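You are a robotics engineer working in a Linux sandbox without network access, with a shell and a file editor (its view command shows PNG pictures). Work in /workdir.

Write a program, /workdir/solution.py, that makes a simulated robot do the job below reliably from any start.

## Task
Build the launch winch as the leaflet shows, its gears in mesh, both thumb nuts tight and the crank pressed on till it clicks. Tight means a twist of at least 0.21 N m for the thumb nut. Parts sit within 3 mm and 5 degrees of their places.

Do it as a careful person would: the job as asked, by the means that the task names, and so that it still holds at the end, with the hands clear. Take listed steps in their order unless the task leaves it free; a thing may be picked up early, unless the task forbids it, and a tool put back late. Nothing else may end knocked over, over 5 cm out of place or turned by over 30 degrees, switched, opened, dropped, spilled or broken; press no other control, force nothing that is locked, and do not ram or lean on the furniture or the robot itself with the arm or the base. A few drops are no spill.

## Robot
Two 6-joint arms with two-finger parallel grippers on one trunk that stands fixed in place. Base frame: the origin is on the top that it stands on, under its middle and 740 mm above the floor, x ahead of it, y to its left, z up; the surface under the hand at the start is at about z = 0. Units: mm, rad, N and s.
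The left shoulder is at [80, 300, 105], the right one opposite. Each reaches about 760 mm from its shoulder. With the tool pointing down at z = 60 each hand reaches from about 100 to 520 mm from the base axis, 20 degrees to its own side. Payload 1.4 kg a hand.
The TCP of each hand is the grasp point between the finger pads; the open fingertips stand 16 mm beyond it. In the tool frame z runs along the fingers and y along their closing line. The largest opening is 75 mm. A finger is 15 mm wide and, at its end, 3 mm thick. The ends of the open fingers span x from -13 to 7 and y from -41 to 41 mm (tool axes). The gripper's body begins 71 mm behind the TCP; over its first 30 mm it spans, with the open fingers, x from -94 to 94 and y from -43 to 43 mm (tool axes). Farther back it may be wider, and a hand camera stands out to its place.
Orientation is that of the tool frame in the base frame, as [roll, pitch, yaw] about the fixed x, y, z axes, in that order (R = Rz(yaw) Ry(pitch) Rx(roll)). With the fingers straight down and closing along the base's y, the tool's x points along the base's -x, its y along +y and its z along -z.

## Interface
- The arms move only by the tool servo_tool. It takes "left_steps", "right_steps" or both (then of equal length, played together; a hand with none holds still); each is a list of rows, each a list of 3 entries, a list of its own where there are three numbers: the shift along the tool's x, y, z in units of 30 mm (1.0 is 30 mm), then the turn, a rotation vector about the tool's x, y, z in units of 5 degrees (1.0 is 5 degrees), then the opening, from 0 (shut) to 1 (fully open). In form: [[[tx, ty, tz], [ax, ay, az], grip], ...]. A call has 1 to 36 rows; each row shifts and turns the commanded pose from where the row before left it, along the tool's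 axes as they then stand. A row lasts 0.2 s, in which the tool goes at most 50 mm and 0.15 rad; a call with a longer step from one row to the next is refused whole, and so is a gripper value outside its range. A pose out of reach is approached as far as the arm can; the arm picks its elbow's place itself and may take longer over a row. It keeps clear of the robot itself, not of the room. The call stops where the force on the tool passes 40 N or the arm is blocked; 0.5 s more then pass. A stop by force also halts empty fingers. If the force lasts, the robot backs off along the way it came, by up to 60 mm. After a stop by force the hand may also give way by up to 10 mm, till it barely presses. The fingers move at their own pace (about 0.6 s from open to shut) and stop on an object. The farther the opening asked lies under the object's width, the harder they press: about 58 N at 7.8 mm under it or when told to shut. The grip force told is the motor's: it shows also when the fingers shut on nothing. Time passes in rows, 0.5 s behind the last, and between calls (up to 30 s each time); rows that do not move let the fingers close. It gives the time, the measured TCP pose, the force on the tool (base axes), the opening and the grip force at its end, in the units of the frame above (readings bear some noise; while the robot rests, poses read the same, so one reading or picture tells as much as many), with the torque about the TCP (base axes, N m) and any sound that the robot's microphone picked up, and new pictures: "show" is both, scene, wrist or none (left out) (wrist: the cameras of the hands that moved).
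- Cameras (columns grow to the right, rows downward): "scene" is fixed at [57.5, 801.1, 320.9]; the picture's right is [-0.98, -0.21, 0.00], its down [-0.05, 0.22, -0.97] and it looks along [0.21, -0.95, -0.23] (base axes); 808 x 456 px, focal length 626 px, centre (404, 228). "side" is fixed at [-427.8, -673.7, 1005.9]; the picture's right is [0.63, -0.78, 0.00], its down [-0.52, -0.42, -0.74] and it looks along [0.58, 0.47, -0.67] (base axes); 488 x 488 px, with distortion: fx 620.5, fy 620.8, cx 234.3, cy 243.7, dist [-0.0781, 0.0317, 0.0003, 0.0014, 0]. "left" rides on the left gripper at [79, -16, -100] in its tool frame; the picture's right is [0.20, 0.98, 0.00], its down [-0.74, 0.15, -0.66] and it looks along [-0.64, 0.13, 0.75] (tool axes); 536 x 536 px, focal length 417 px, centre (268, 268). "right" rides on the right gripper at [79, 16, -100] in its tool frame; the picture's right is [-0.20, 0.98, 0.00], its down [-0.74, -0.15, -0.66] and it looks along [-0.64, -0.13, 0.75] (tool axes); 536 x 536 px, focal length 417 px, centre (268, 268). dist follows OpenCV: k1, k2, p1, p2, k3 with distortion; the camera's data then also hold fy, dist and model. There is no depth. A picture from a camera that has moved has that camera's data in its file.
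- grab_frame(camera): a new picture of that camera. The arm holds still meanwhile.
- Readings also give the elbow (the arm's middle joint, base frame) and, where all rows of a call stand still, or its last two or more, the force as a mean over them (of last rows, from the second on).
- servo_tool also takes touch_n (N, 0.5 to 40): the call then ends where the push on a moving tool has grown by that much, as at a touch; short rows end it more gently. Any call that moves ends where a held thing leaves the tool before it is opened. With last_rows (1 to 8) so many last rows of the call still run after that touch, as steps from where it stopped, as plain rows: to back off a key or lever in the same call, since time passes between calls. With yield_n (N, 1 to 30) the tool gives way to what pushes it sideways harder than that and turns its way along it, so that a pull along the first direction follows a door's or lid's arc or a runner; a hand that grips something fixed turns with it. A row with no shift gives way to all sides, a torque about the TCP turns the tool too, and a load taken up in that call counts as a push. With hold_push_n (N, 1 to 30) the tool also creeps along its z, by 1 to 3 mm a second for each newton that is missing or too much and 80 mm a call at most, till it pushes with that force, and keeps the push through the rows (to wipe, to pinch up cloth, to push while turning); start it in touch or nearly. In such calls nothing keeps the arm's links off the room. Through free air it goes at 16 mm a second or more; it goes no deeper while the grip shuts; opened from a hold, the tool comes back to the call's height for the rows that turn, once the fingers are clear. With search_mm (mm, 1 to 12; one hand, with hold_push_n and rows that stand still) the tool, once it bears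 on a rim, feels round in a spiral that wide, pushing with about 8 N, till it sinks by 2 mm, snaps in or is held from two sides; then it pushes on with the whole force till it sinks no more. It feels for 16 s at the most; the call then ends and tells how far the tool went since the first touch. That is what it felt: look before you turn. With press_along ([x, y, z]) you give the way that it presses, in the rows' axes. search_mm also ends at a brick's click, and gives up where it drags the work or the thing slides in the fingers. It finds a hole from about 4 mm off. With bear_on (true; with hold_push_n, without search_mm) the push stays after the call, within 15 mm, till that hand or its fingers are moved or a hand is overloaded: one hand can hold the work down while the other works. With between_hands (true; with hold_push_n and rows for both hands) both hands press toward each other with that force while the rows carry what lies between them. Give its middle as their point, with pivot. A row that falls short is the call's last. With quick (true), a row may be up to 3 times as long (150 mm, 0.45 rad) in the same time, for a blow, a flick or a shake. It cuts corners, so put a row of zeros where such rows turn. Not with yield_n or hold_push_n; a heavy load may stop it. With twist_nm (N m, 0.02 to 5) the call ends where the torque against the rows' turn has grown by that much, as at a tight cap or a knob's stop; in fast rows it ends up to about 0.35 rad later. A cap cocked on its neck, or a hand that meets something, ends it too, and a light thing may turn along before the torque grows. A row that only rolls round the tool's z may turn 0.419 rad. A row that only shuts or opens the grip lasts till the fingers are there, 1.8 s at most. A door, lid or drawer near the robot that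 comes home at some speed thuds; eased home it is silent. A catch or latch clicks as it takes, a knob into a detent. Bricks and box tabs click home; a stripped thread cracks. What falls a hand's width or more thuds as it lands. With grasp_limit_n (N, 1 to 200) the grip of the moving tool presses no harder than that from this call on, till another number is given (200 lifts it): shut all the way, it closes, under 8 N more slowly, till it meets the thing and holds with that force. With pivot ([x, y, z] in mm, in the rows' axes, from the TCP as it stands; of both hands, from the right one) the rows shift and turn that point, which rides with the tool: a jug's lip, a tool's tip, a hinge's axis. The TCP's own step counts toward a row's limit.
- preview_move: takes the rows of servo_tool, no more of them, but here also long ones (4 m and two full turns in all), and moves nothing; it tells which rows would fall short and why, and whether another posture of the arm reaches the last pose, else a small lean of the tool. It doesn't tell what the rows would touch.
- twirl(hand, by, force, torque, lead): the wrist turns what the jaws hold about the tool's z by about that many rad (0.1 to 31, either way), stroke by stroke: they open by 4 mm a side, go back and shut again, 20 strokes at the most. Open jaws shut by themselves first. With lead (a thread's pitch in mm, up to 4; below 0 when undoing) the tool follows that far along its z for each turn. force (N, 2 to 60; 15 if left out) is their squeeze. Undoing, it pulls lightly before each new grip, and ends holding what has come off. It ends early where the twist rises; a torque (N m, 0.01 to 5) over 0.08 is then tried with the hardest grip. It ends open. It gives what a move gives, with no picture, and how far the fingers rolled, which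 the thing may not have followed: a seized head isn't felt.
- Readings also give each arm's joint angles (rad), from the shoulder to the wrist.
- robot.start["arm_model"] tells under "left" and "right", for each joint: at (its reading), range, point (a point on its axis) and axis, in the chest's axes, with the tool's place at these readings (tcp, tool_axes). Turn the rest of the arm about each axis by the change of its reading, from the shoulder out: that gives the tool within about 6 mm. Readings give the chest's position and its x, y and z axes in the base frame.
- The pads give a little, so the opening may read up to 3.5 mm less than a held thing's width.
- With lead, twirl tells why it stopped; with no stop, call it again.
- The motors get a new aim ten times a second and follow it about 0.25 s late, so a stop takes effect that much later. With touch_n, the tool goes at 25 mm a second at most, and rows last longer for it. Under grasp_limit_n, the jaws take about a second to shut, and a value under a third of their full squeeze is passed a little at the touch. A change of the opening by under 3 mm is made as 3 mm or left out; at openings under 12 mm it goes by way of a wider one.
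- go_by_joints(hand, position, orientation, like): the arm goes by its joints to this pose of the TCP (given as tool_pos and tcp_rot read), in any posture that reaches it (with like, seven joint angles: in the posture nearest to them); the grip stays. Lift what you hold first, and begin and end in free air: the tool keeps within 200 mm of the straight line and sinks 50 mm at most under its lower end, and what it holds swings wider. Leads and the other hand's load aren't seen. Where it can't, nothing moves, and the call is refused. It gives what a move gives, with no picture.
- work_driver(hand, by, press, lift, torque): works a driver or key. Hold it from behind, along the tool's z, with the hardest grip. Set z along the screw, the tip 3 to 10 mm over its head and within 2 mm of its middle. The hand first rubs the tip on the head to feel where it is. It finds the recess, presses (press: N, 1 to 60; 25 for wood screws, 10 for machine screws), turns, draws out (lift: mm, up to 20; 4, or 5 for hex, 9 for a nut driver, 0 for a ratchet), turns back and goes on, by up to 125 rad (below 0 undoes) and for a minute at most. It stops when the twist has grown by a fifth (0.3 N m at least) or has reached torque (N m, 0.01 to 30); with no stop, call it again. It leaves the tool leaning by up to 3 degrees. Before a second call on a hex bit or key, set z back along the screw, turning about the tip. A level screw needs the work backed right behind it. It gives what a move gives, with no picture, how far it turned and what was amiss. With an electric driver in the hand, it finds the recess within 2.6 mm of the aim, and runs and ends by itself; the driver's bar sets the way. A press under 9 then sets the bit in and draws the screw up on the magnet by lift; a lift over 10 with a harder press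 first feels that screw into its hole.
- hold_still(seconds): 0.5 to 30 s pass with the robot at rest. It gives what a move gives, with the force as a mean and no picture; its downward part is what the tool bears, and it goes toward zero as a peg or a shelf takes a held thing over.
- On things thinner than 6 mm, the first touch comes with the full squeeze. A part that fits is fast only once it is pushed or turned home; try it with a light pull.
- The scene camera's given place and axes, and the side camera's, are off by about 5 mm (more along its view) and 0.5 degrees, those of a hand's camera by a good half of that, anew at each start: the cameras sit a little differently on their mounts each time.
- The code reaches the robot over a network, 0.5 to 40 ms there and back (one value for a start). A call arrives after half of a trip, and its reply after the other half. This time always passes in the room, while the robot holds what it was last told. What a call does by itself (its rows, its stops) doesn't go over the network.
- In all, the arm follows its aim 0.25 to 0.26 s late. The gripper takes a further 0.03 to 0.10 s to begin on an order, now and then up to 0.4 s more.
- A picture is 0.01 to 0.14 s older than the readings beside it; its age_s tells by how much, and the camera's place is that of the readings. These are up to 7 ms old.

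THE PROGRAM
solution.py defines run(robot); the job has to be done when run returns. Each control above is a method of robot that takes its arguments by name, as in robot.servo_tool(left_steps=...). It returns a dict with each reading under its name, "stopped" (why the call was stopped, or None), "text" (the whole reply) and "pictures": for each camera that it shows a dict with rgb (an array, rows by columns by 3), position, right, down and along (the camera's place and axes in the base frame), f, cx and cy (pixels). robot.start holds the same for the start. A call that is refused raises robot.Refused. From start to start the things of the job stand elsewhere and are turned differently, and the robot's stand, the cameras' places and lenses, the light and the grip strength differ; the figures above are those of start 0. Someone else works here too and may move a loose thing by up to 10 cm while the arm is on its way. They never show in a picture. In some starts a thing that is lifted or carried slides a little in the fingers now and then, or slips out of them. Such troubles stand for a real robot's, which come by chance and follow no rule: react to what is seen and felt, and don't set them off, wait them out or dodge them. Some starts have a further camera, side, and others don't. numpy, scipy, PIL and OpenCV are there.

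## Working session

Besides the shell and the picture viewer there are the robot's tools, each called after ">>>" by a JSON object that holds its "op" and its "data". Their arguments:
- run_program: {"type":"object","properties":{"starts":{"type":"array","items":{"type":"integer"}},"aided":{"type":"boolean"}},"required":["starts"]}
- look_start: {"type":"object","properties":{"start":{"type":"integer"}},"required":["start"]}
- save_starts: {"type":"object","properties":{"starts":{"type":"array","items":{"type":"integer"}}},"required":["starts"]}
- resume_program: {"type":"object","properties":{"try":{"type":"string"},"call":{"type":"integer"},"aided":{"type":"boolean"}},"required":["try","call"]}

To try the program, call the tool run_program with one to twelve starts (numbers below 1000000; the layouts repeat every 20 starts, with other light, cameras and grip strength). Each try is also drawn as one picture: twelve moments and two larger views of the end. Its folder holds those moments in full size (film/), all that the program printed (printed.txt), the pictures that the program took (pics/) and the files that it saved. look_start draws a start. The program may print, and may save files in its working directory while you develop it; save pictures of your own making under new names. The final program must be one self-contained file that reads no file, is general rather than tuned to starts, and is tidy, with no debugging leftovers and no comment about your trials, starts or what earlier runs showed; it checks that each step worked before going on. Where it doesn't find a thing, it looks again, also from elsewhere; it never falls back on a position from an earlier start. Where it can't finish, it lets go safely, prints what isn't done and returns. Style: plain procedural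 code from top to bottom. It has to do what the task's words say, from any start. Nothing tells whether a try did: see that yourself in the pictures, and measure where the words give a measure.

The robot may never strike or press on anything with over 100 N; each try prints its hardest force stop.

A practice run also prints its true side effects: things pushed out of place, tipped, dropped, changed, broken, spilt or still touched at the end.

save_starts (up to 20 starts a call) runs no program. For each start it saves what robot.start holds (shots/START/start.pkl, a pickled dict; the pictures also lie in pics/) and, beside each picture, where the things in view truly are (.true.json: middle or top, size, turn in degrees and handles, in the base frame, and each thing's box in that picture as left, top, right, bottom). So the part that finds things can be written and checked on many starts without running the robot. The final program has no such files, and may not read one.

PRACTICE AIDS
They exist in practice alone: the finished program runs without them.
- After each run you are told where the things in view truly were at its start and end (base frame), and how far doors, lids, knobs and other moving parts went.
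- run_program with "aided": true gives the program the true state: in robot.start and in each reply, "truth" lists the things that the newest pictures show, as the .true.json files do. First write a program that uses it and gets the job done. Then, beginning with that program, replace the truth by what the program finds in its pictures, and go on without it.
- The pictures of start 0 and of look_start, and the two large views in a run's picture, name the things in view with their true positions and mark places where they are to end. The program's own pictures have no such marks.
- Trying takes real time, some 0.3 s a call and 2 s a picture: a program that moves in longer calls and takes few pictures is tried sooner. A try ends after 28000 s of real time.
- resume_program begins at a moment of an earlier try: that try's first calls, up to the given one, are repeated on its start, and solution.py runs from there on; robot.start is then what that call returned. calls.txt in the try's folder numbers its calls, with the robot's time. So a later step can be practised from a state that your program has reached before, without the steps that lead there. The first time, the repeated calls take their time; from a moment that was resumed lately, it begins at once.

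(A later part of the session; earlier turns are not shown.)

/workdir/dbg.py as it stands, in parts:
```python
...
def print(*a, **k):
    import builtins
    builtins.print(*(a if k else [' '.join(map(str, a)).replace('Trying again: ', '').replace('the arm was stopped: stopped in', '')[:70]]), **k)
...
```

View /workdir/v/a.png

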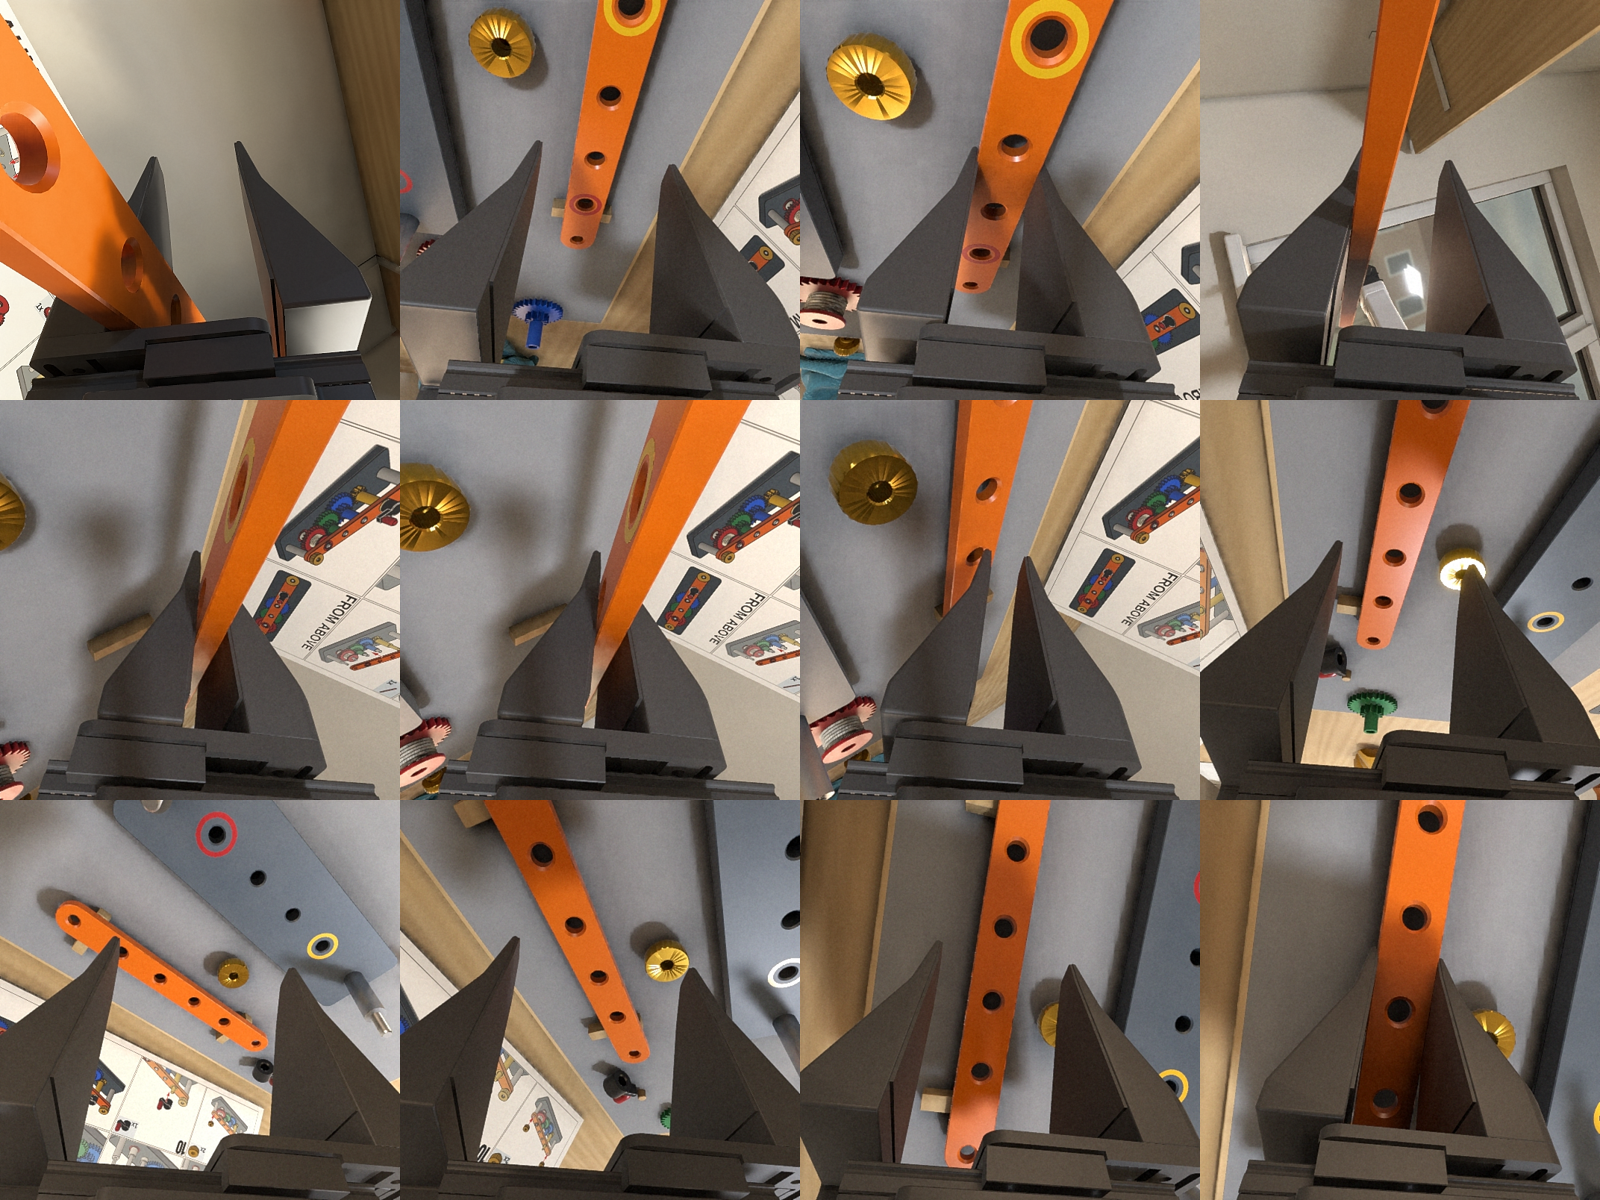

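```bash
cd /workdir && ls runs/025_start6/pics/*.png | sed -n 16,22p; python3 -c "
from PIL import Image
import glob
fs=sorted(glob.glob('runs/025_start6/pics/*.png'),key=lambda f:int(f.split('/')[-1].split('_')[0]))
a=[Image.open(f) for f in fs[18:24]]
print(fs[18:24])
im=Image.new('RGB',(3*400,2*400))
for i,x in enumerate(a): im.paste(x.resize((400,400)),(i%3*400,i//3*400))
im.save('v/a.png')
"; cat src/c_arm.py | sed -n 1,200p | grep -n "def "; cat src/e_room.py
```

```text
runs/025_start6/pics/053_left.png
runs/025_start6/pics/062_left.png
runs/025_start6/pics/064_left.png
runs/025_start6/pics/069_left.png
runs/025_start6/pics/077_left.png
runs/025_start6/pics/083_left.png
runs/025_start6/pics/090_left.png
['runs/025_start6/pics/069_left.png', 'runs/025_start6/pics/077_left.png', 'runs/025_start6/pics/083_left.png', 'runs/025_start6/pics/090_left.png', 'runs/025_start6/pics/093_left.png', 'runs/025_start6/pics/096_left.png']
11:def read_tool(hand, reply=None):
16:def axes_pose(axes, position):
20:def make_arm(start, hand):
45:def link_angles(arm, tools):
61:def joints_for(arm, tools):
65:def chain(arm, joints):
76:def joint_errors(arm, joints, state):
83:def true_tool(arm, joints, state=None):
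88:def readings_for(arm, tools):
95:def leeway(arm, joints):
100:def joints_now(arm):
104:def tool_now(arm):
109:def camera_mount(arm, state=None):
114:def board_pose(state=None):
# ---------------------------------------------------------------- room to move

FULL_OPENING = 75.0
JOINT_MARGIN = 0.05
SLIDE = 12.0
TIGHTEST = -14.0


def carry_all(poses, points):
    return points @ np.swapaxes(poses[:, :3, :3], 1, 2) + poses[:, None, :3, 3]


def hand_balls(arm, opening):
    """Balls that cover the hand: their centres in tool axes, and their radii."""
    balls = []
    for z in (15, 11, 6, 0, -7, -15, -24, -34, -45, -56, -66):
        far = np.interp(z, (-66, -37.5, 1.1, 15), (-78, -52.6, -17.6, -5))
        faces = np.interp(z, (-66, 1.1), (3.5, 0)), np.interp(z, (-66, -48, -12, 15), (26, 22.3, 7.5, 2.8))
        balls += [(x, side * (opening / 2 + y), z, max(-z / 30, 0))
                  for x in np.linspace(far, 6.4, 3 + (15 - z) // 11) for y in faces for side in (1, -1)]
    balls += [(x, y, -78, 14) for x in np.linspace(-84, 5, 8) for y in np.linspace(-36, 36, 6)]
    balls += [(-44, 0, z, 44) for z in (-125, -165, -205)]
    eye = arm.mount[:3, 3]
    balls += [(*point, 14) for point in np.linspace((0, 0, -140), eye - 30 * arm.mount[:3, 2], 5)]
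    balls += [(*(eye - back * arm.mount[:3, 2]), 24) for back in (5, 22)]
    return np.array(balls)


@cache
def skin(kind):
    """Points all over a part, in its own axes."""
    return np.vstack([at_height(rim_samples(p)[0][::3], height) for p in solids(kind)
                      for height in np.linspace(p.low, p.high, 2 + int((p.high - p.low) / 12))])


def ground_at(points):
    """The height of the board or the table under these points."""
    if not world.board_found:
        return np.zeros(np.shape(points)[:-1])
    local = carry(inverse(board_pose()), points)
    return (np.abs(local[..., :2] - BOARD_MIDDLE) < BOARD_HALF).all(-1) * BOARD_TOP + board_pose()[2, 3]


def room_from(things, tools, balls):
    """For each tool pose, how near the balls come to these things."""
    return rooms_from(things, tools, balls).min(1)


def rooms_from(things, tools, balls):
    points = carry_all(tools, balls[:, :3])
    room = np.full(points.shape[:2], 30.0)
    for kind, T in things:
        near = np.linalg.norm(points - T[:3, 3], axis=2) - balls[:, 3] < (330 if kind == 'frame' else 150)
        near &= points[..., 2] - balls[:, 3] < 150
        room[near] = np.minimum(room[near], distance_to(kind, T, points[near]) - (near * balls[:, 3])[near])
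    return room


def room_over_ground(tools, balls):
    points = carry_all(tools, balls[:, :3])
    return (points[..., 2] - balls[:, 3] - ground_at(points)).min(1)


def room_in_bounds(tools, balls):
    """How far the balls keep from the leaflet behind the board and from what lies beyond its ends."""
    points, radii = carry_all(tools, balls[:, :3]), balls[:, 3]
    if not world.board_found:
        return np.minimum(points[..., 2] - 105, world.farthest + 0.5 * points[..., 2] - points[..., 0]).min(1)
    x, y, z = np.moveaxis(carry(inverse(board_pose()), points), -1, 0)
    leaflet = np.max([(198 + 0.6 * z - x) / 1.17, np.abs(y) - 240, z - 285], axis=0)
    cloths = np.maximum(np.minimum(y + 420, 430 - y), z - np.where(y < 0, 105, 65))
    return (np.minimum(leaflet, cloths) - radii).min(1)


def distance_to_link(points, start, end):
    along, points = (end - start)[..., None, :], points - start[..., None, :]
    share = np.clip((points * along).sum(-1) / (along ** 2).sum(-1), 0, 1)
    return np.linalg.norm(points - share[..., None] * along, axis=-1)


def guard_balls(arm, opening):
    """Balls round the hand, in tool axes, which the robot keeps off its own body."""
    finger, camera = opening / 2 - 6.5, arm.mount[:3, 3] - 12 * arm.mount[:3, 2]
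    pairs = ((0, finger, 5, 22), (-30, finger, -45, 45), (-70, 25, -85, 52))
    return np.array([*[(x, side * y, z, radius) for side in (1, -1) for x, y, z, radius in pairs],
                     (-10, 15 * np.sign(camera[1]), -85, 55), *[(-44, 0, z, 44) for z in (-125, -165, -205)], (*camera, 23)])


def room_from_robot(arm, joints, opening):
    """About how far the arm is from where the robot stops it to keep clear of itself, and its wrist from the table."""
    (tools, links, _), balls = chain(arm, joints), guard_balls(arm, opening)
    hand = carry_all(tools, balls[:, :3])
    forearm = np.swapaxes(np.linspace(links[:, 2], links[:, 3], 5)[1:], 0, 1)
    whole, radii = np.concatenate([hand, forearm, links[:, 4:5]], 1), np.r_[balls[:, 3], 53, 53, 53, 63, 63]
    foot, other_foot = arm.points[0] * [1, 1, 0], arm.points[0] * [1, -1, 0]
    room = [distance_to_link(hand, *link) - balls[:, 3] - radius for *link, radius in
            ((links[:, 1], links[:, 2], 40), (foot, foot + 39 * Z, 79), (other_foot, other_foot + 39 * Z, 79))]
    room += [distance_to_link(whole, *link) - radii - radius for *link, radius in
             ((0 * Z, 65 * Z, 35), (0 * Z, 450 * Z - 135 * X, 29), (other_foot + 100 * Z, other_foot + 370 * Z, 40))]
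    return np.hstack(room + [2 * (links[:, 3:5, 2] - 96)]).min(1)


def obstacles(but=None):
    things = [('frame', board_pose())] if world.board_found else []
    return things + [(part.kind, part.pose) for part in world.parts if part is not but]


def free_room(arm, joints, opening=FULL_OPENING):
    """For each of these joint readings, how near the hand and its load come to anything."""
    tools, balls = true_tool(arm, joints), moving_balls(arm, opening)
    guarded = np.interp(room_from_robot(arm, joints, opening), (-100, TIGHTEST, 10, 100), (-40, 3, 12, 100))
    return np.min([room_from(obstacles(), tools, balls), room_over_ground(tools, balls),
                   room_in_bounds(tools, balls) + 10, guarded], axis=0)


def opening_of(arm):
    return world.reply[arm.hand + '_grip_width']


def moving_balls(arm, opening):
    """Balls that cover the hand and its load, also were that to slide down somewhat."""
    balls = hand_balls(arm, opening)
    if not arm.held:
        return balls
    slid = shifted(arm.held.pose, -SLIDE * tool_now(arm)[2, :3])
    load = np.vstack([carry(T, skin(arm.held.kind)) for T in (slid, arm.held.pose)])
    return np.vstack([np.c_[load, np.zeros(len(load))], balls])


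def raised(arm, joints, level, radius):
    """The joint readings for the same pose at least this high and this far from the arm's foot, leaning if need be."""
    T = true_tool(arm, joints)
    out = (T[:3, 3] - arm.points[0]) * [1, 1, 0]
    T = shifted(T, max(level - T[2, 3], 0) * Z + max(radius - np.linalg.norm(out), 0) * unit(out))
    options = readings_for(arm, np.array([turned_about(T, T[:3, 3], np.cross(unit(out), Z) * lean * DEG)
                                          for lean in (0, 4, 8, 14, -8, 20, -16, 28, 36, -28)]))
    fitting = options[leeway(arm, options) > JOINT_MARGIN / 2]
    return fitting[0] if len(fitting) else joints


def fine_path(corners, step):
    legs = [np.linspace(a, b, 2 + int(np.abs(b - a).max() / step))[1:] for a, b in zip(corners, corners[1:])]
    return np.vstack([corners[0], *legs])


def low_ways(arm, start, goal):
    """Corners, as joint readings, of ways that bend aside rather than rise, so that a load has not far to fall."""
    tools = true_tool(arm, start + np.outer((0, 0.3, 0.7, 1), goal - start))
    across = unit(np.cross(Z, tools[-1, :3, 3] - tools[0, :3, 3]))
    for up in (0, 20, 45):
        for aside in (0, 45, -45, 90, -90):
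            bends = shifted(tools[1:3], aside * across)
            bends[:, 2, 3] = tools[::3, 2, 3].min() + up
            if leeway(arm, readings_for(arm, bends)).min() > JOINT_MARGIN:
                yield [start, *readings_for(arm, bends), goal]


def high_ways(arm, start, goal):
    """Corners of ways that lead ever higher over things and wider round the robot."""
    for level, radius in ((0, 0), (70, 0), (100, 0), (130, 0), (160, 0), (160, 240), (195, 260), (230, 300)):
        yield [start, raised(arm, start, level, 0), raised(arm, start, level, radius),
               raised(arm, goal, level, radius), raised(arm, goal, level, 0), goal]


def room_to_spare(arm, corners, wanted):
    """By how much a way has more than the wanted room, less near its ends; -inf if it touches more than they do."""
    path = fine_path(corners, 0.03)
    room = free_room(arm, path, opening_of(arm))
    gone, left = (25 * np.abs(path - end).max(1) for end in (path[0], path[-1]))
    if room.min() < min(room[0] - 1.5, room[-1] - 1.5, 3):
        return -np.inf
    return (room - np.minimum(np.minimum(room[0] + gone, room[-1] + left) - 1.5, wanted)).min()


def route(arm, goal):
    """Joint readings to pass on the way to the goal: the lowest way that is free."""
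    start, best = joints_now(arm), (-np.inf, None)
    for corners in low_ways(arm, start, goal) if arm.held else ():
        if room_to_spare(arm, corners, 17) >= 0:
            return corners
    for corners in high_ways(arm, start, goal):
        best = max(best, (room_to_spare(arm, corners, 12), corners), key=lambda way: way[0])
        if best[0] >= 0:
            break
    if best[1] is None:
        raise Trouble('there is no free way')
    return best[1]


# ---------------------------------------------------------------- moving

def row(arm, step=np.zeros(6)):
    return [[float(v) for v in step[:3] / 30], [float(v) for v in step[3:] / (5 * DEG)], float(arm.grip)]


def send(arm, rows, **options):
    """Plays rows; gives the reason if they were stopped."""
    for first in range(0, len(rows), 36):
        world.reply = world.robot.servo_tool(**{arm.hand + '_steps': rows[first:first + 36]}, show='none', **options)
        world.sounds += world.reply.get('heard') or ''
        if world.reply['stopped']:
            return world.reply['stopped']
    return None


def rows_along(arm, poses, pace):
    """Rows that follow these poses, by about pace mm each, starting and ending gently."""
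    steps = np.array([offset(a, b) for a, b in zip(poses, poses[1:])])
    effort = np.max([np.linalg.norm(steps[:, :3], axis=1) / pace, np.linalg.norm(steps[:, 3:], axis=1) / 0.13], axis=0)
    marks = np.r_[0, np.cumsum(effort + 1e-9)]
    shares = np.r_[0.5, np.ones(int(marks[-1])), 0.5] if marks[-1] > 0.5 else np.ones(1)
    rows, at = [], poses[0]
    for mark in np.cumsum(shares) / shares.sum() * marks[-1]:
        i = min(np.searchsorted(marks, mark) - 1, len(steps) - 1)
        then = nudged(poses[i], steps[i] * (mark - marks[i]) / (marks[i + 1] - marks[i]))
        rows.append(row(arm, offset(at, then)))
        at = then
    return rows


def rows_to(arm, tools, pace):
    """Rows that take the tool in straight lines through these true poses."""
    joints = readings_for(arm, inverse(arm.slip) @ np.array(tools))
    if leeway(arm, joints).min() < -0.01:
        raise Trouble('the place is out of reach')
    return rows_along(arm, [read_tool(arm.hand), *chain(arm, joints)[0]], pace)


def miss(arm, tool):
    """How far the tool is from a pose, in mm; a degree counts as 2 mm."""
    gap = offset(tool_now(arm), tool)
    return max(np.linalg.norm(gap[:3]), 2 * np.linalg.norm(gap[3:]) / DEG)


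def glide(arm, tool, pace=12.0):
    """A short straight move."""
    stopped = send(arm, rows_to(arm, [tool], pace) + [row(arm)])
    if stopped:
        raise Trouble('the arm was stopped: ' + stopped)


def feel(arm, tool, pace, push):
    """A slow straight move that ends where it meets this much push; tells whether it did."""
    stopped = send(arm, rows_to(arm, [tool], pace) + [row(arm)], touch_n=push)
    if arm.held and not holding(arm):
        raise Trouble(f'the {arm.held.kind} has left the fingers')
    return bool(stopped)


def rise(arm, by, pace=12.0):
    glide(arm, shifted(tool_now(arm), by * Z), pace)


def holding(arm):
    """Whether the fingers are still as far apart as the part is wide."""
    return -4.5 < opening_of(arm) - arm.held.hold.width < 2.5


def setback(arm, tools):
    """For each tool pose, a cost for being like one at which this arm has failed."""
    costs = np.zeros(len(tools))
    for failed in arm.failures:
        alike = (tools[:, :3, :3] * failed[:3, :3]).sum((1, 2)) > 1 + 2 * np.cos(25 * DEG)
        costs += 2.0 * (alike & (np.linalg.norm(tools[:, :3, 3] - failed[:3, 3], axis=1) < 50))
    return costs


def lift_out(arm, by):
    """Lifts the hand straight up, as far as it reaches and nothing holds it back."""
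    for _ in np.arange(0, by, 15):
        tool = shifted(tool_now(arm), 15 * Z)
        if leeway(arm, readings_for(arm, tool)[0]) < 0.02 or send(arm, rows_to(arm, [tool], 5), touch_n=20):
            return


def open_in_the_clear(arm, opening):
    """Sets the fingers' opening, after lifting the hand till they have room for that."""
    balls = np.vstack([hand_balls(arm, each) for each in np.linspace(opening_of(arm), opening, 5)])
    tools = np.array([shifted(tool_now(arm), up * Z) for up in range(0, 100, 15)])
    lift_out(arm, 15 * np.cumprod(room_from(obstacles(), tools, balls) < 6).sum())
    set_opening(arm, opening)


def travel(arm, tool, opening=None):
    """Takes the hand to a true pose by a free way, with this opening, after the other arm has made room."""
    for other in world.arms.values():
        if other is not arm:
            park(other)
    world.aim = arm, tool
    if opening is not None and abs(opening - opening_of(arm)) > 3:
        open_in_the_clear(arm, opening)
    follow(arm, tool)


def follow(arm, tool):
    goal = readings_for(arm, tool)[0]
    if leeway(arm, goal) < 0:
        raise Trouble('the place is out of reach')
    arm.parked, arm.slip = False, np.eye(4)
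    for _ in range(2):
        poses = chain(arm, fine_path(route(arm, goal), 0.05))[0]
        stopped = send(arm, rows_along(arm, poses, 28.0 if arm.held else 42.0) + [row(arm)])
        if stopped:
            raise Trouble('the arm was stopped: ' + stopped)
        if miss(arm, tool) < 15:
            return
    raise Trouble('the arm fell short')


def park(arm):
    """Takes an arm to its own side, out of the other's way."""
    if not arm.parked:
        swing = SIDE[arm.hand] * 50 * DEG
        spot = arm.points[0] * [1, 1, 0] + (250 * np.cos(swing), 250 * np.sin(swing), 185)
        follow(arm, pose(spot) @ tool_turn(swing, 12 * DEG))
        arm.parked = True


def set_opening(arm, opening):
    arm.grip = float(np.clip(opening / FULL_OPENING, 0, 1))
    send(arm, [row(arm)] * 2)
    return opening_of(arm)


def photograph(arm):
    world.reply = world.robot.servo_tool(**{arm.hand + '_steps': [row(arm)]}, show='wrist')
    return make_view(arm, world.reply['pictures'][arm.hand])
```

View /workdir/v/a.png

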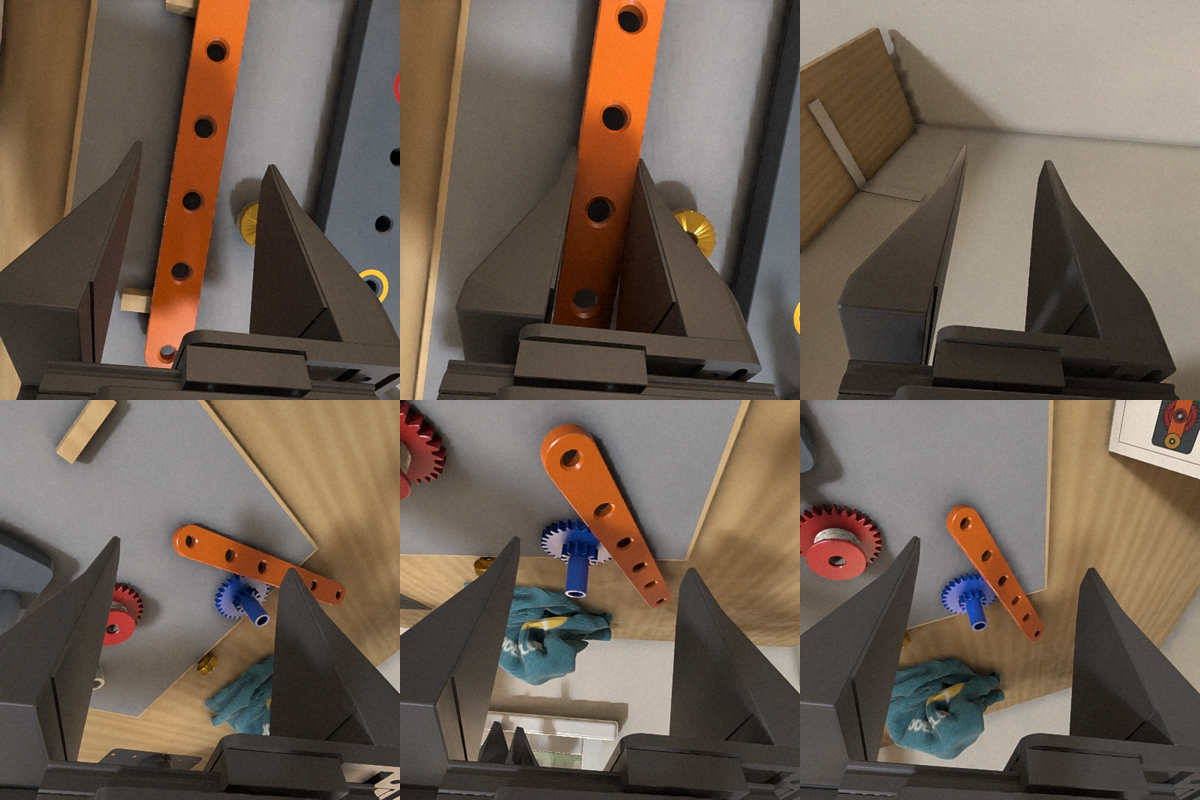

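```bash
cd /workdir && cat src/a_base.py | sed -n 1,200p; sed -n 1,75p src/b_shapes.py; cat dbg.py x3.py x5.py x4.py ed.py
```

```text
"""Builds the launch winch with two soft arms, guided by the hand cameras.

The arms' readings are some degrees off, so every picture of the board also
corrects a model of the arm. Parts are found by colour and outline, measured
again in the fingers, and fitted with a light push. Units: mm, rad, N.
"""
from functools import cache
from types import SimpleNamespace

import cv2
import numpy as np
from scipy.spatial import ConvexHull
from scipy.spatial.transform import Rotation

HANDS = ('right', 'left')
SIDE = {'right': -1.0, 'left': 1.0}
X, Y, Z = np.eye(3)
DOWN = np.diag([-1.0, 1.0, -1.0, 1.0])
DEG = np.pi / 180

world = SimpleNamespace()


class Trouble(Exception):
    """A step did not work."""


# ---------------------------------------------------------------- poses

def pose(position=(0, 0, 0), turn=(0, 0, 0)):
    """A 4 x 4 pose from a position and a rotation vector."""
    T = np.eye(4)
    T[:3, :3] = cv2.Rodrigues(np.array(turn, float))[0]
    T[:3, 3] = position
    return T


def spin(axis, angle):
    return pose(turn=np.asarray(axis) * angle)


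def inverse(T):
    return np.linalg.inv(T)


def carry(T, points):
    return np.asarray(points, float) @ T[:3, :3].T + T[:3, 3]


def turn_of(T):
    return Rotation.from_matrix(T[:3, :3]).as_rotvec()


def offset(A, B):
    """The shift and turn that lead from pose A to pose B, in A's axes."""
    D = inverse(A) @ B
    return np.r_[D[:3, 3], turn_of(D)]


def nudged(T, step):
    return T @ pose(step[:3], step[3:])


def shifted(T, shift):
    return pose(shift) @ T


def turned_about(T, point, turn):
    return pose(point, turn) @ pose(-np.asarray(point)) @ T


def between(A, B, share):
    return nudged(A, offset(A, B) * share)


def unit(v):
    return v / (np.linalg.norm(v, axis=-1, keepdims=True) + 1e-12)


def angle_between(a, b):
    return np.arccos(np.clip(unit(a) @ unit(b), -1, 1))


def aligned(T, axis):
    """T turned about its origin, the shortest way, till its z is that axis."""
    return turned_about(T, T[:3, 3], unit(np.cross(T[:3, 2], axis)) * angle_between(T[:3, 2], axis))


def wrapped(angle, period=2 * np.pi):
    return (angle + period / 2) % period - period / 2


def heading(v):
    return np.arctan2(v[1], v[0])


def tool_turn(yaw, lean):
    """Fingers down, the camera looking toward yaw, the tips leaning ahead."""
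    return spin(Z, yaw) @ spin(Y, -lean) @ DOWN


# ---------------------------------------------------------------- the kit

def prism(radius, low, high, at=(0, 0), half=(0, 0), teeth=0, rims='tb', step=2.0):
    """An upright cylinder, gear or rounded slab; rims tells which of its edges show."""
    return SimpleNamespace(radius=radius, low=low, high=high, at=np.array(at, float),
                           half=np.array(half, float), teeth=teeth, rims=rims, step=step)


def ring(radius, height, at=(0, 0), half=(0, 0), step=2.0):
    """A line on a surface, such as a hole's rim."""
    return prism(radius, height, height, at, half, rims='t', step=step)


BOARD_TOP, PLATE_TOP, POST_TOP, STUD_TOP = 8.6, 26.6, 72.6, 92.6
BOARD_MIDDLE, BOARD_HALF = np.array([35.0, 0.0]), np.array([150.0, 320.0])
HOLES, HOLE_DEPTH = (57.0, 17.0, -23.0, -63.0), 14.0
POSTS = (105.0, -105.0)
RACK, RACK_TOP = [(-60.0, y) for y in (178.0, 214.0, 250.0, 286.0)], 21.5
BRIDGE_REST = (123.0, 0.0, 18.6)
PEG = (130.0, 200.0)
KNOB = 23.8
TOOTH_DEPTH, TOOTH_TIP, TOOTH_ROOT = 4.05, 0.093, 0.334
FIRST_TOOTH = {12: 0.0, 28: np.pi / 28}
WHEEL, SMALL_WHEEL = prism(30, 0.8, 7.6, teeth=28), prism(14.1, 7.6, 17.2, teeth=12, rims='t')
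BOARD = prism(1, 0, BOARD_TOP - 0.3, BOARD_MIDDLE, BOARD_HALF - 1, rims='')
BORDER = ring(0.1, BOARD_TOP, BOARD_MIDDLE, BOARD_HALF - 4.1, step=8)
PLATE = prism(8.3, BOARD_TOP, PLATE_TOP - 0.3, half=(27.7, 111.7), rims='t', step=5)
RACK_BAR = prism(3, BOARD_TOP, RACK_TOP - 0.2, (-60, 232), (11, 67), rims='t', step=5)

SHAPES = {
    'mat': [BOARD, BORDER],
    'frame': [PLATE,
              *[ring(radius, PLATE_TOP + 0.3, (0, HOLES[0])) for radius in (8.7, 12.2)],
              *[ring(radius, PLATE_TOP + 0.3, (0, HOLES[3])) for radius in (10.0, 12.9)],
              *[ring(4.8, PLATE_TOP - 0.7, (0, y), step=3) for y in HOLES],
              *[prism(8, PLATE_TOP, POST_TOP, (0, y), rims='t', step=3) for y in POSTS],
              *[prism(3.9, POST_TOP, STUD_TOP - 1, (0, y), rims='') for y in POSTS],
              RACK_BAR,
              *[ring(5.7, RACK_TOP - 0.3, at, step=3) for at in RACK],
              *[prism(0.5, BOARD_TOP, BRIDGE_REST[2], (123, y), (19.5, 4.5), rims='') for y in (85, -85)],
              prism(4.4, BOARD_TOP, 17, PEG, rims='t')],
    'axle': [prism(5, 1.7, 68.3), ring(3.5, 70), ring(3.5, 0)],
    'pinion': [prism(5, 1.7, 15, rims='b'), ring(3.5, 0), prism(14.1, 15.2, 22.6, teeth=12),
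               prism(7.9, 22.6, 59.2, rims='t'), prism(5, 59.2, 82.5, rims='t'), ring(3.5, 84)],
    'short spacer': [prism(9, 0.4, 8.6), ring(5.4, 8.8), ring(5.4, 0.2)],
    'tall spacer': [prism(9, 0.4, 17.6), ring(5.4, 17.8), ring(5.4, 0.2)],
    'blue gear': [WHEEL, SMALL_WHEEL, prism(8, 17.2, 44.5, rims='t'), ring(5.05, 44.6), ring(5.05, 0.7)],
    'green gear': [WHEEL, SMALL_WHEEL, prism(8, 17.2, 35.5, rims='t'), ring(5.05, 35.6), ring(5.05, 0.7)],
    'drum': [WHEEL, prism(15.1, 7.6, 24.7, rims='b'), prism(19.1, 24.7, 26.5), ring(5.05, 26.7), ring(5.05, 0.7)],
    'bridge': [prism(13.1, 0.5, 6.5, half=(0, 105), rims='b', step=4), ring(13.1, 7.6, half=(0, 105), step=4),
               *[ring(5.2 if y in HOLES else 4.1, z, (0, y), step=3) for y in HOLES + POSTS for z in (1.1, 6.5)],
               *[ring(radius, 8.1, (0, y), step=3) for radius in (7.8, 11.0) for y in HOLES[::3]]],
    'nut': [prism(7.6, 0.3, 5.1), prism(13.5, 5.2, 13.6), ring(4, 13.7), ring(4, 0.1)],
    'crank': [prism(10.7, 0.1, 17.1), ring(5.3, 0), prism(0.5, 12.4, 17, (19.1, 0), (9.7, 5.4)),
              prism(6.4, 21, 35, (KNOB, 0), rims=''), prism(4.3, 17, 39, (KNOB, 0), rims='t', step=2.5)],
}


def tooth_radius(p, angle):
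    """A gear's radius at this angle."""
    from_tooth = np.abs(wrapped((angle - FIRST_TOOTH[p.teeth]) * p.teeth)) / (2 * np.pi)
    return p.radius - TOOTH_DEPTH * np.clip((from_tooth - TOOTH_TIP) / (TOOTH_ROOT - TOOTH_TIP), 0, 1)


def side_distance(p, xy, toothed=False):
    """How far these points lie outside a prism's outline."""
    x, y = xy[..., 0] - p.at[0], xy[..., 1] - p.at[1]
    radius = tooth_radius(p, np.arctan2(y, x)) if toothed and p.teeth else p.radius
    dx, dy = np.abs(x) - p.half[0], np.abs(y) - p.half[1]
    return np.hypot(np.maximum(dx, 0), np.maximum(dy, 0)) + np.minimum(np.maximum(dx, dy), 0) - radius


def solids(kind):
    return [p for p in SHAPES[kind] if p.high > p.low]

# ---- dev hook
import pickle, copy, time, traceback, os, zlib, resource
_log = open('log.z', 'wb')
def keep(e): pickle.dump(zlib.compress(pickle.dumps(e), 1), _log); _log.flush()
np.set_printoptions(suppress=True, linewidth=200, precision=2)
class Logger:
    def __init__(s, robot):
        s.robot = robot; s.start = robot.start; s.Refused = robot.Refused; s.n = 0; s.first = 0; keep(dict(start=robot.start))
    def __getattr__(s, name):
        f = getattr(s.robot, name)
        def g(**k):
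            snap = snapshot() if k.get('show') == 'wrist' else None
            t = time.time(); r = f(**k); s.n += 1
            if 'heard' in r.get('text', ''): say('   HEARD', r['text'][r['text'].index('heard'):][:60].replace('\n', ' '))
            slim = dict(r, pictures={c: {a: b for a, b in p.items() if a != 'rgb'} for c, p in r.get('pictures', {}).items()})
            keep(dict(n=s.n, m=s.n - s.first, name=name, args=k, reply=slim, snap=snap, real=time.time() - t))
            return r
        return g
_trace = open('trace.txt', 'w')
def say(*a): print('#%d' % world.robot.n, *a, file=_trace, flush=True)
def snapshot(): return pickle.dumps({k: v for k, v in vars(world).items() if k not in ('robot', 'reply')})
def mark(name):
    keep(dict(mark=world.robot.n, name=name, snap=snapshot())); say('MARK', name, 'clock %.0f' % world.reply['clock'])
def rel(T):
    B = inverse(board_pose()) @ T
    return '[%.1f %.1f %.1f | %.1f %.1f yaw %.1f]' % (*B[:3, 3], *(np.arcsin(B[:2, 2]) / DEG), heading(B[:3, 0]) / DEG)
def forces(arm):
    r = world.reply; return 'F%s w%.1f' % (np.round(r[arm.hand + '_contact_force'], 1), r[arm.hand + '_grip_width'])
def traced(name, after):
    f = globals()[name]
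    def g(*a, **k):
        t = time.time()
        try: r = f(*a, **k)
        except Trouble as e: say('  !', name, e); raise
        except (ValueError, cv2.error): say('  ! BUG', traceback.format_exc()); raise
        after(r, time.time() - t, *a, **k); return r
    globals()[name] = g
def _look(v, t, arm, *a, **k):
    h = arm.held
    say('look', arm.hand[0], 'pic', v.number, 'reg' if v.registered else 'NOREG', 'slip', offset(true_tool(arm, v.joints), tool_now(arm))[:3],
        *(('held %.2f' % h.found, rel(held_pose(arm)), 'inhand', offset(h.taken, h.pose) / np.r_[1, 1, 1, DEG, DEG, DEG]) if h else ('tool', rel(tool_now(arm)))), '%.1fs' % t)
def _glide(r, t, arm, tool, *a, **k):
    say('  glide err', (tool_now(arm)[:3, 3] - tool[:3, 3]), '%.1fdeg' % (np.linalg.norm(offset(tool, tool_now(arm))[3:]) / DEG), rel(held_pose(arm)) if arm.held else '', forces(arm))
def _feel(r, t, arm, tool, pace, push):
    say('  feel', pace, push, 'TOUCH(%s)' % world.reply['stopped'][:60] if r else '', 'err', (tool_now(arm)[:3, 3] - tool[:3, 3]), '%.1fdeg' % (np.linalg.norm(offset(tool, tool_now(arm))[3:]) / DEG), rel(held_pose(arm)) if arm.held else '', forces(arm))
traced('look', _look); traced('glide', _glide); traced('feel', _feel)
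for _n in ('wiggle',): traced(_n, lambda r, t, arm, *a, _n=_n: say(' ', _n, world.reply['stopped'], rel(held_pose(arm)), forces(arm)))
for _n in ('pick_up', 'bring', 'engage', 'slide_home', 'put_down'): traced(_n, lambda r, t, *a, _n=_n: mark(_n))
traced('best_relay', lambda r, t, *a: say('relay', r and (r.arm.hand, '%.1f' % r.cost, rel(goal_pose(r.goal))), '%.1fs' % t))
traced('follow', lambda r, t, arm, tool: say('follow', arm.hand[0], rel(tool), 'miss %.1f' % miss(arm, tool), forces(arm)))
traced('plan_carry', lambda p, t, part, *a, **k: say('plan', part.kind, rel(part.pose), p and '%s cost %.1f lean %.0f' % (p.arm.hand, p.cost, np.arctan2(-p.tool[2, 0], -p.tool[2, 2]) / DEG), '%.1fs' % t) if 'but' not in k else None)
traced('set_opening', lambda r, t, arm, o: say('  opening', o, forces(arm)))
def print(*a, **k):
    import builtins
    builtins.print(*(a if k else [' '.join(map(str, a)).replace('Trying again: ', '').replace('the arm was stopped: stopped in', '')[:70]]), **k)
def run(robot):
    L = Logger(robot); t0 = time.time(); world.robot = L
    try:
        if 'RESUME' in globals():
            f = open('/workdir/runs/%s/log.z' % RESUME[0], 'rb')
            while f.peek(1):
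                e = pickle.loads(zlib.decompress(pickle.load(f)))
                if e.get('mark') == RESUME[1]: snap = e['snap']
            vars(world).update(pickle.loads(snap)); world.reply = robot.start; L.n = L.first = RESUME[1]
        else: begin(L)
        job()
    except Exception: say(traceback.format_exc()); print(traceback.format_exc()[-300:])
    print('real %.0f cpu %.0f MB %.0f calls %d clock %.0f' % (time.time() - t0, time.process_time(), resource.getrusage(0).ru_maxrss / 1024, L.n, world.reply['clock']))
LAST = 13
traced('check_place', lambda r, t, view, part, *a: say('check', part.kind, r, '%.2f' % part.merit, rel(part.pose)))
traced('tighten', lambda r, t, arm, free: say('tighten', r, free, twist_felt(arm)))
traced('grip_nut', lambda r, t, arm, *a: say('  grip_nut', rel(tool_now(arm)), twist_felt(arm)))
traced('set_in', lambda r, t, step: mark('set_in'))
traced('do_step', lambda r, t, step: None)
traced('recover', lambda r, t: mark('recovered'))
traced('shove', lambda r, t, part: mark('shove'))
traced('best_shove', lambda r, t, part, arms: say('best_shove', part.kind, rel(part.pose), r[0].hand, rel(r[1]), r[2]))
traced('locate', lambda r, t, *a: say('locate', r.kind, '%.2f d%.0f' % (r.merit, r.distance), rel(r.pose)))
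traced('fallen_into_place', lambda r, t, *a: r and say('FALLEN INTO PLACE'))
traced('route', lambda r, t, arm, goal: arm.held and say('route', 'low' if len(r) == 4 else 'high', np.round(true_tool(arm, np.array(r))[:, 2, 3]), '%.1fs' % t))
def job():
    if not hasattr(world, 'done'):
        persist(get_bearings); persist(survey); world.done = 0; mark('survey')
        for p in world.parts: say(p.kind, round(p.merit, 2), rel(p.pose))
    for p in world.parts:
        if p.step: p.step = next(s for s in STEPS if (s.kind, s.y) == (p.step.kind, p.step.y))
    try:
        for step in STEPS[world.done:LAST]:
            say('=== STEP', step.kind, step.y)
            persist(do_step, step)
            world.done += 1; mark('done')
        print('ALL DONE')
    except Trouble:
        print('GAVE UP', world.done); persist(recover)
    persist(clear_away)
ATTEMPTS = 7
_locate, _lost = locate, []
def locate(*a):
    if len(_lost) > 1: raise Trouble('ABORT')
    try: return _locate(*a)
    except Trouble as e:
        _lost.extend([1] * ('to be found' in str(e))); raise
exec(open('/workdir/x4.py').read())
FASTEN['nut'] = lambda nut: None
ODDS.update({'axle': 0.15, 'nut': 0.45, 'bridge': 0.65, 'crank': 0.65})
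_shove_next.append(1)
exec(open('/workdir/x3.py').read())
_dice = np.random.default_rng(int(time.time() * 1000) % 100000 + os.getpid())
_send, _bring, _dropped, _tries_at, _shove_next = send, bring, set(), tries_at, []
ODDS = {'axle': 0.2, 'pinion': 0.4, 'short spacer': 0.3, 'tall spacer': 0.3, 'nut': 0.35}
def bring(arm, goal):
    global send
    key = (world.done, goal.entry > 0)
    if key not in _dropped and _dice.random() < ODDS.get(arm.held.kind, 0.5) * (1 if goal.entry else 0.3):
        def dropping(arm, rows, **o):
            global send
            if not arm.held: return _send(arm, rows, **o)
            send = _send; k = int(_dice.integers(2, max(len(rows) - 1, 3))); g = (arm.held.hold.width + 14) / 75
            _send(arm, rows[:k] + [[r[0], r[1], g] for r in rows[k:k + 2]] + [[[0, 0, 0], [0, 0, 0], g]] * 2 + [row(arm)] * 3)
            say('DROP', arm.held.kind, rel(held_pose(arm)), 'row', k, 'of', len(rows))
            return 'DROP ' + arm.held.kind
        send = dropping
    _dropped.add(key)
    try: return _bring(arm, goal)
    finally: send = _send
def tries_at(part):
    import sys
    if sys._getframe(1).f_code.co_name == 'fetch' and part.kind == 'axle' and not is_level(part.pose) and part.distance < NEAR and not _shove_next:
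        _shove_next.append(1); return 5
    return _tries_at(part)
def sub(f,a,b,n=1):
    f='/workdir/'+(f if '.' in f else [g for g in __import__('glob').glob('src/%s_*.py'%f)][0])
    s=open(f).read(); assert a in s,(f,a); open(f,'w').write(s.replace(a,b,n))
def redef(f,name,new):
    "replace a top-level function"
    import re,glob
    f='/workdir/'+(f if '.' in f else glob.glob('src/%s_*.py'%f)[0]);s=open(f).read()
    m=re.search(r'^def %s\(.*?(?=\n\n\n|\n*\Z)'%name,s,re.S|re.M);assert m,(f,name)
    s=s[:m.start()]+new.strip('\n')+s[m.end():] if new else s[:m.start()]+s[m.end():].lstrip('\n')
    open(f,'w').write(s.rstrip('\n')+'\n')
```

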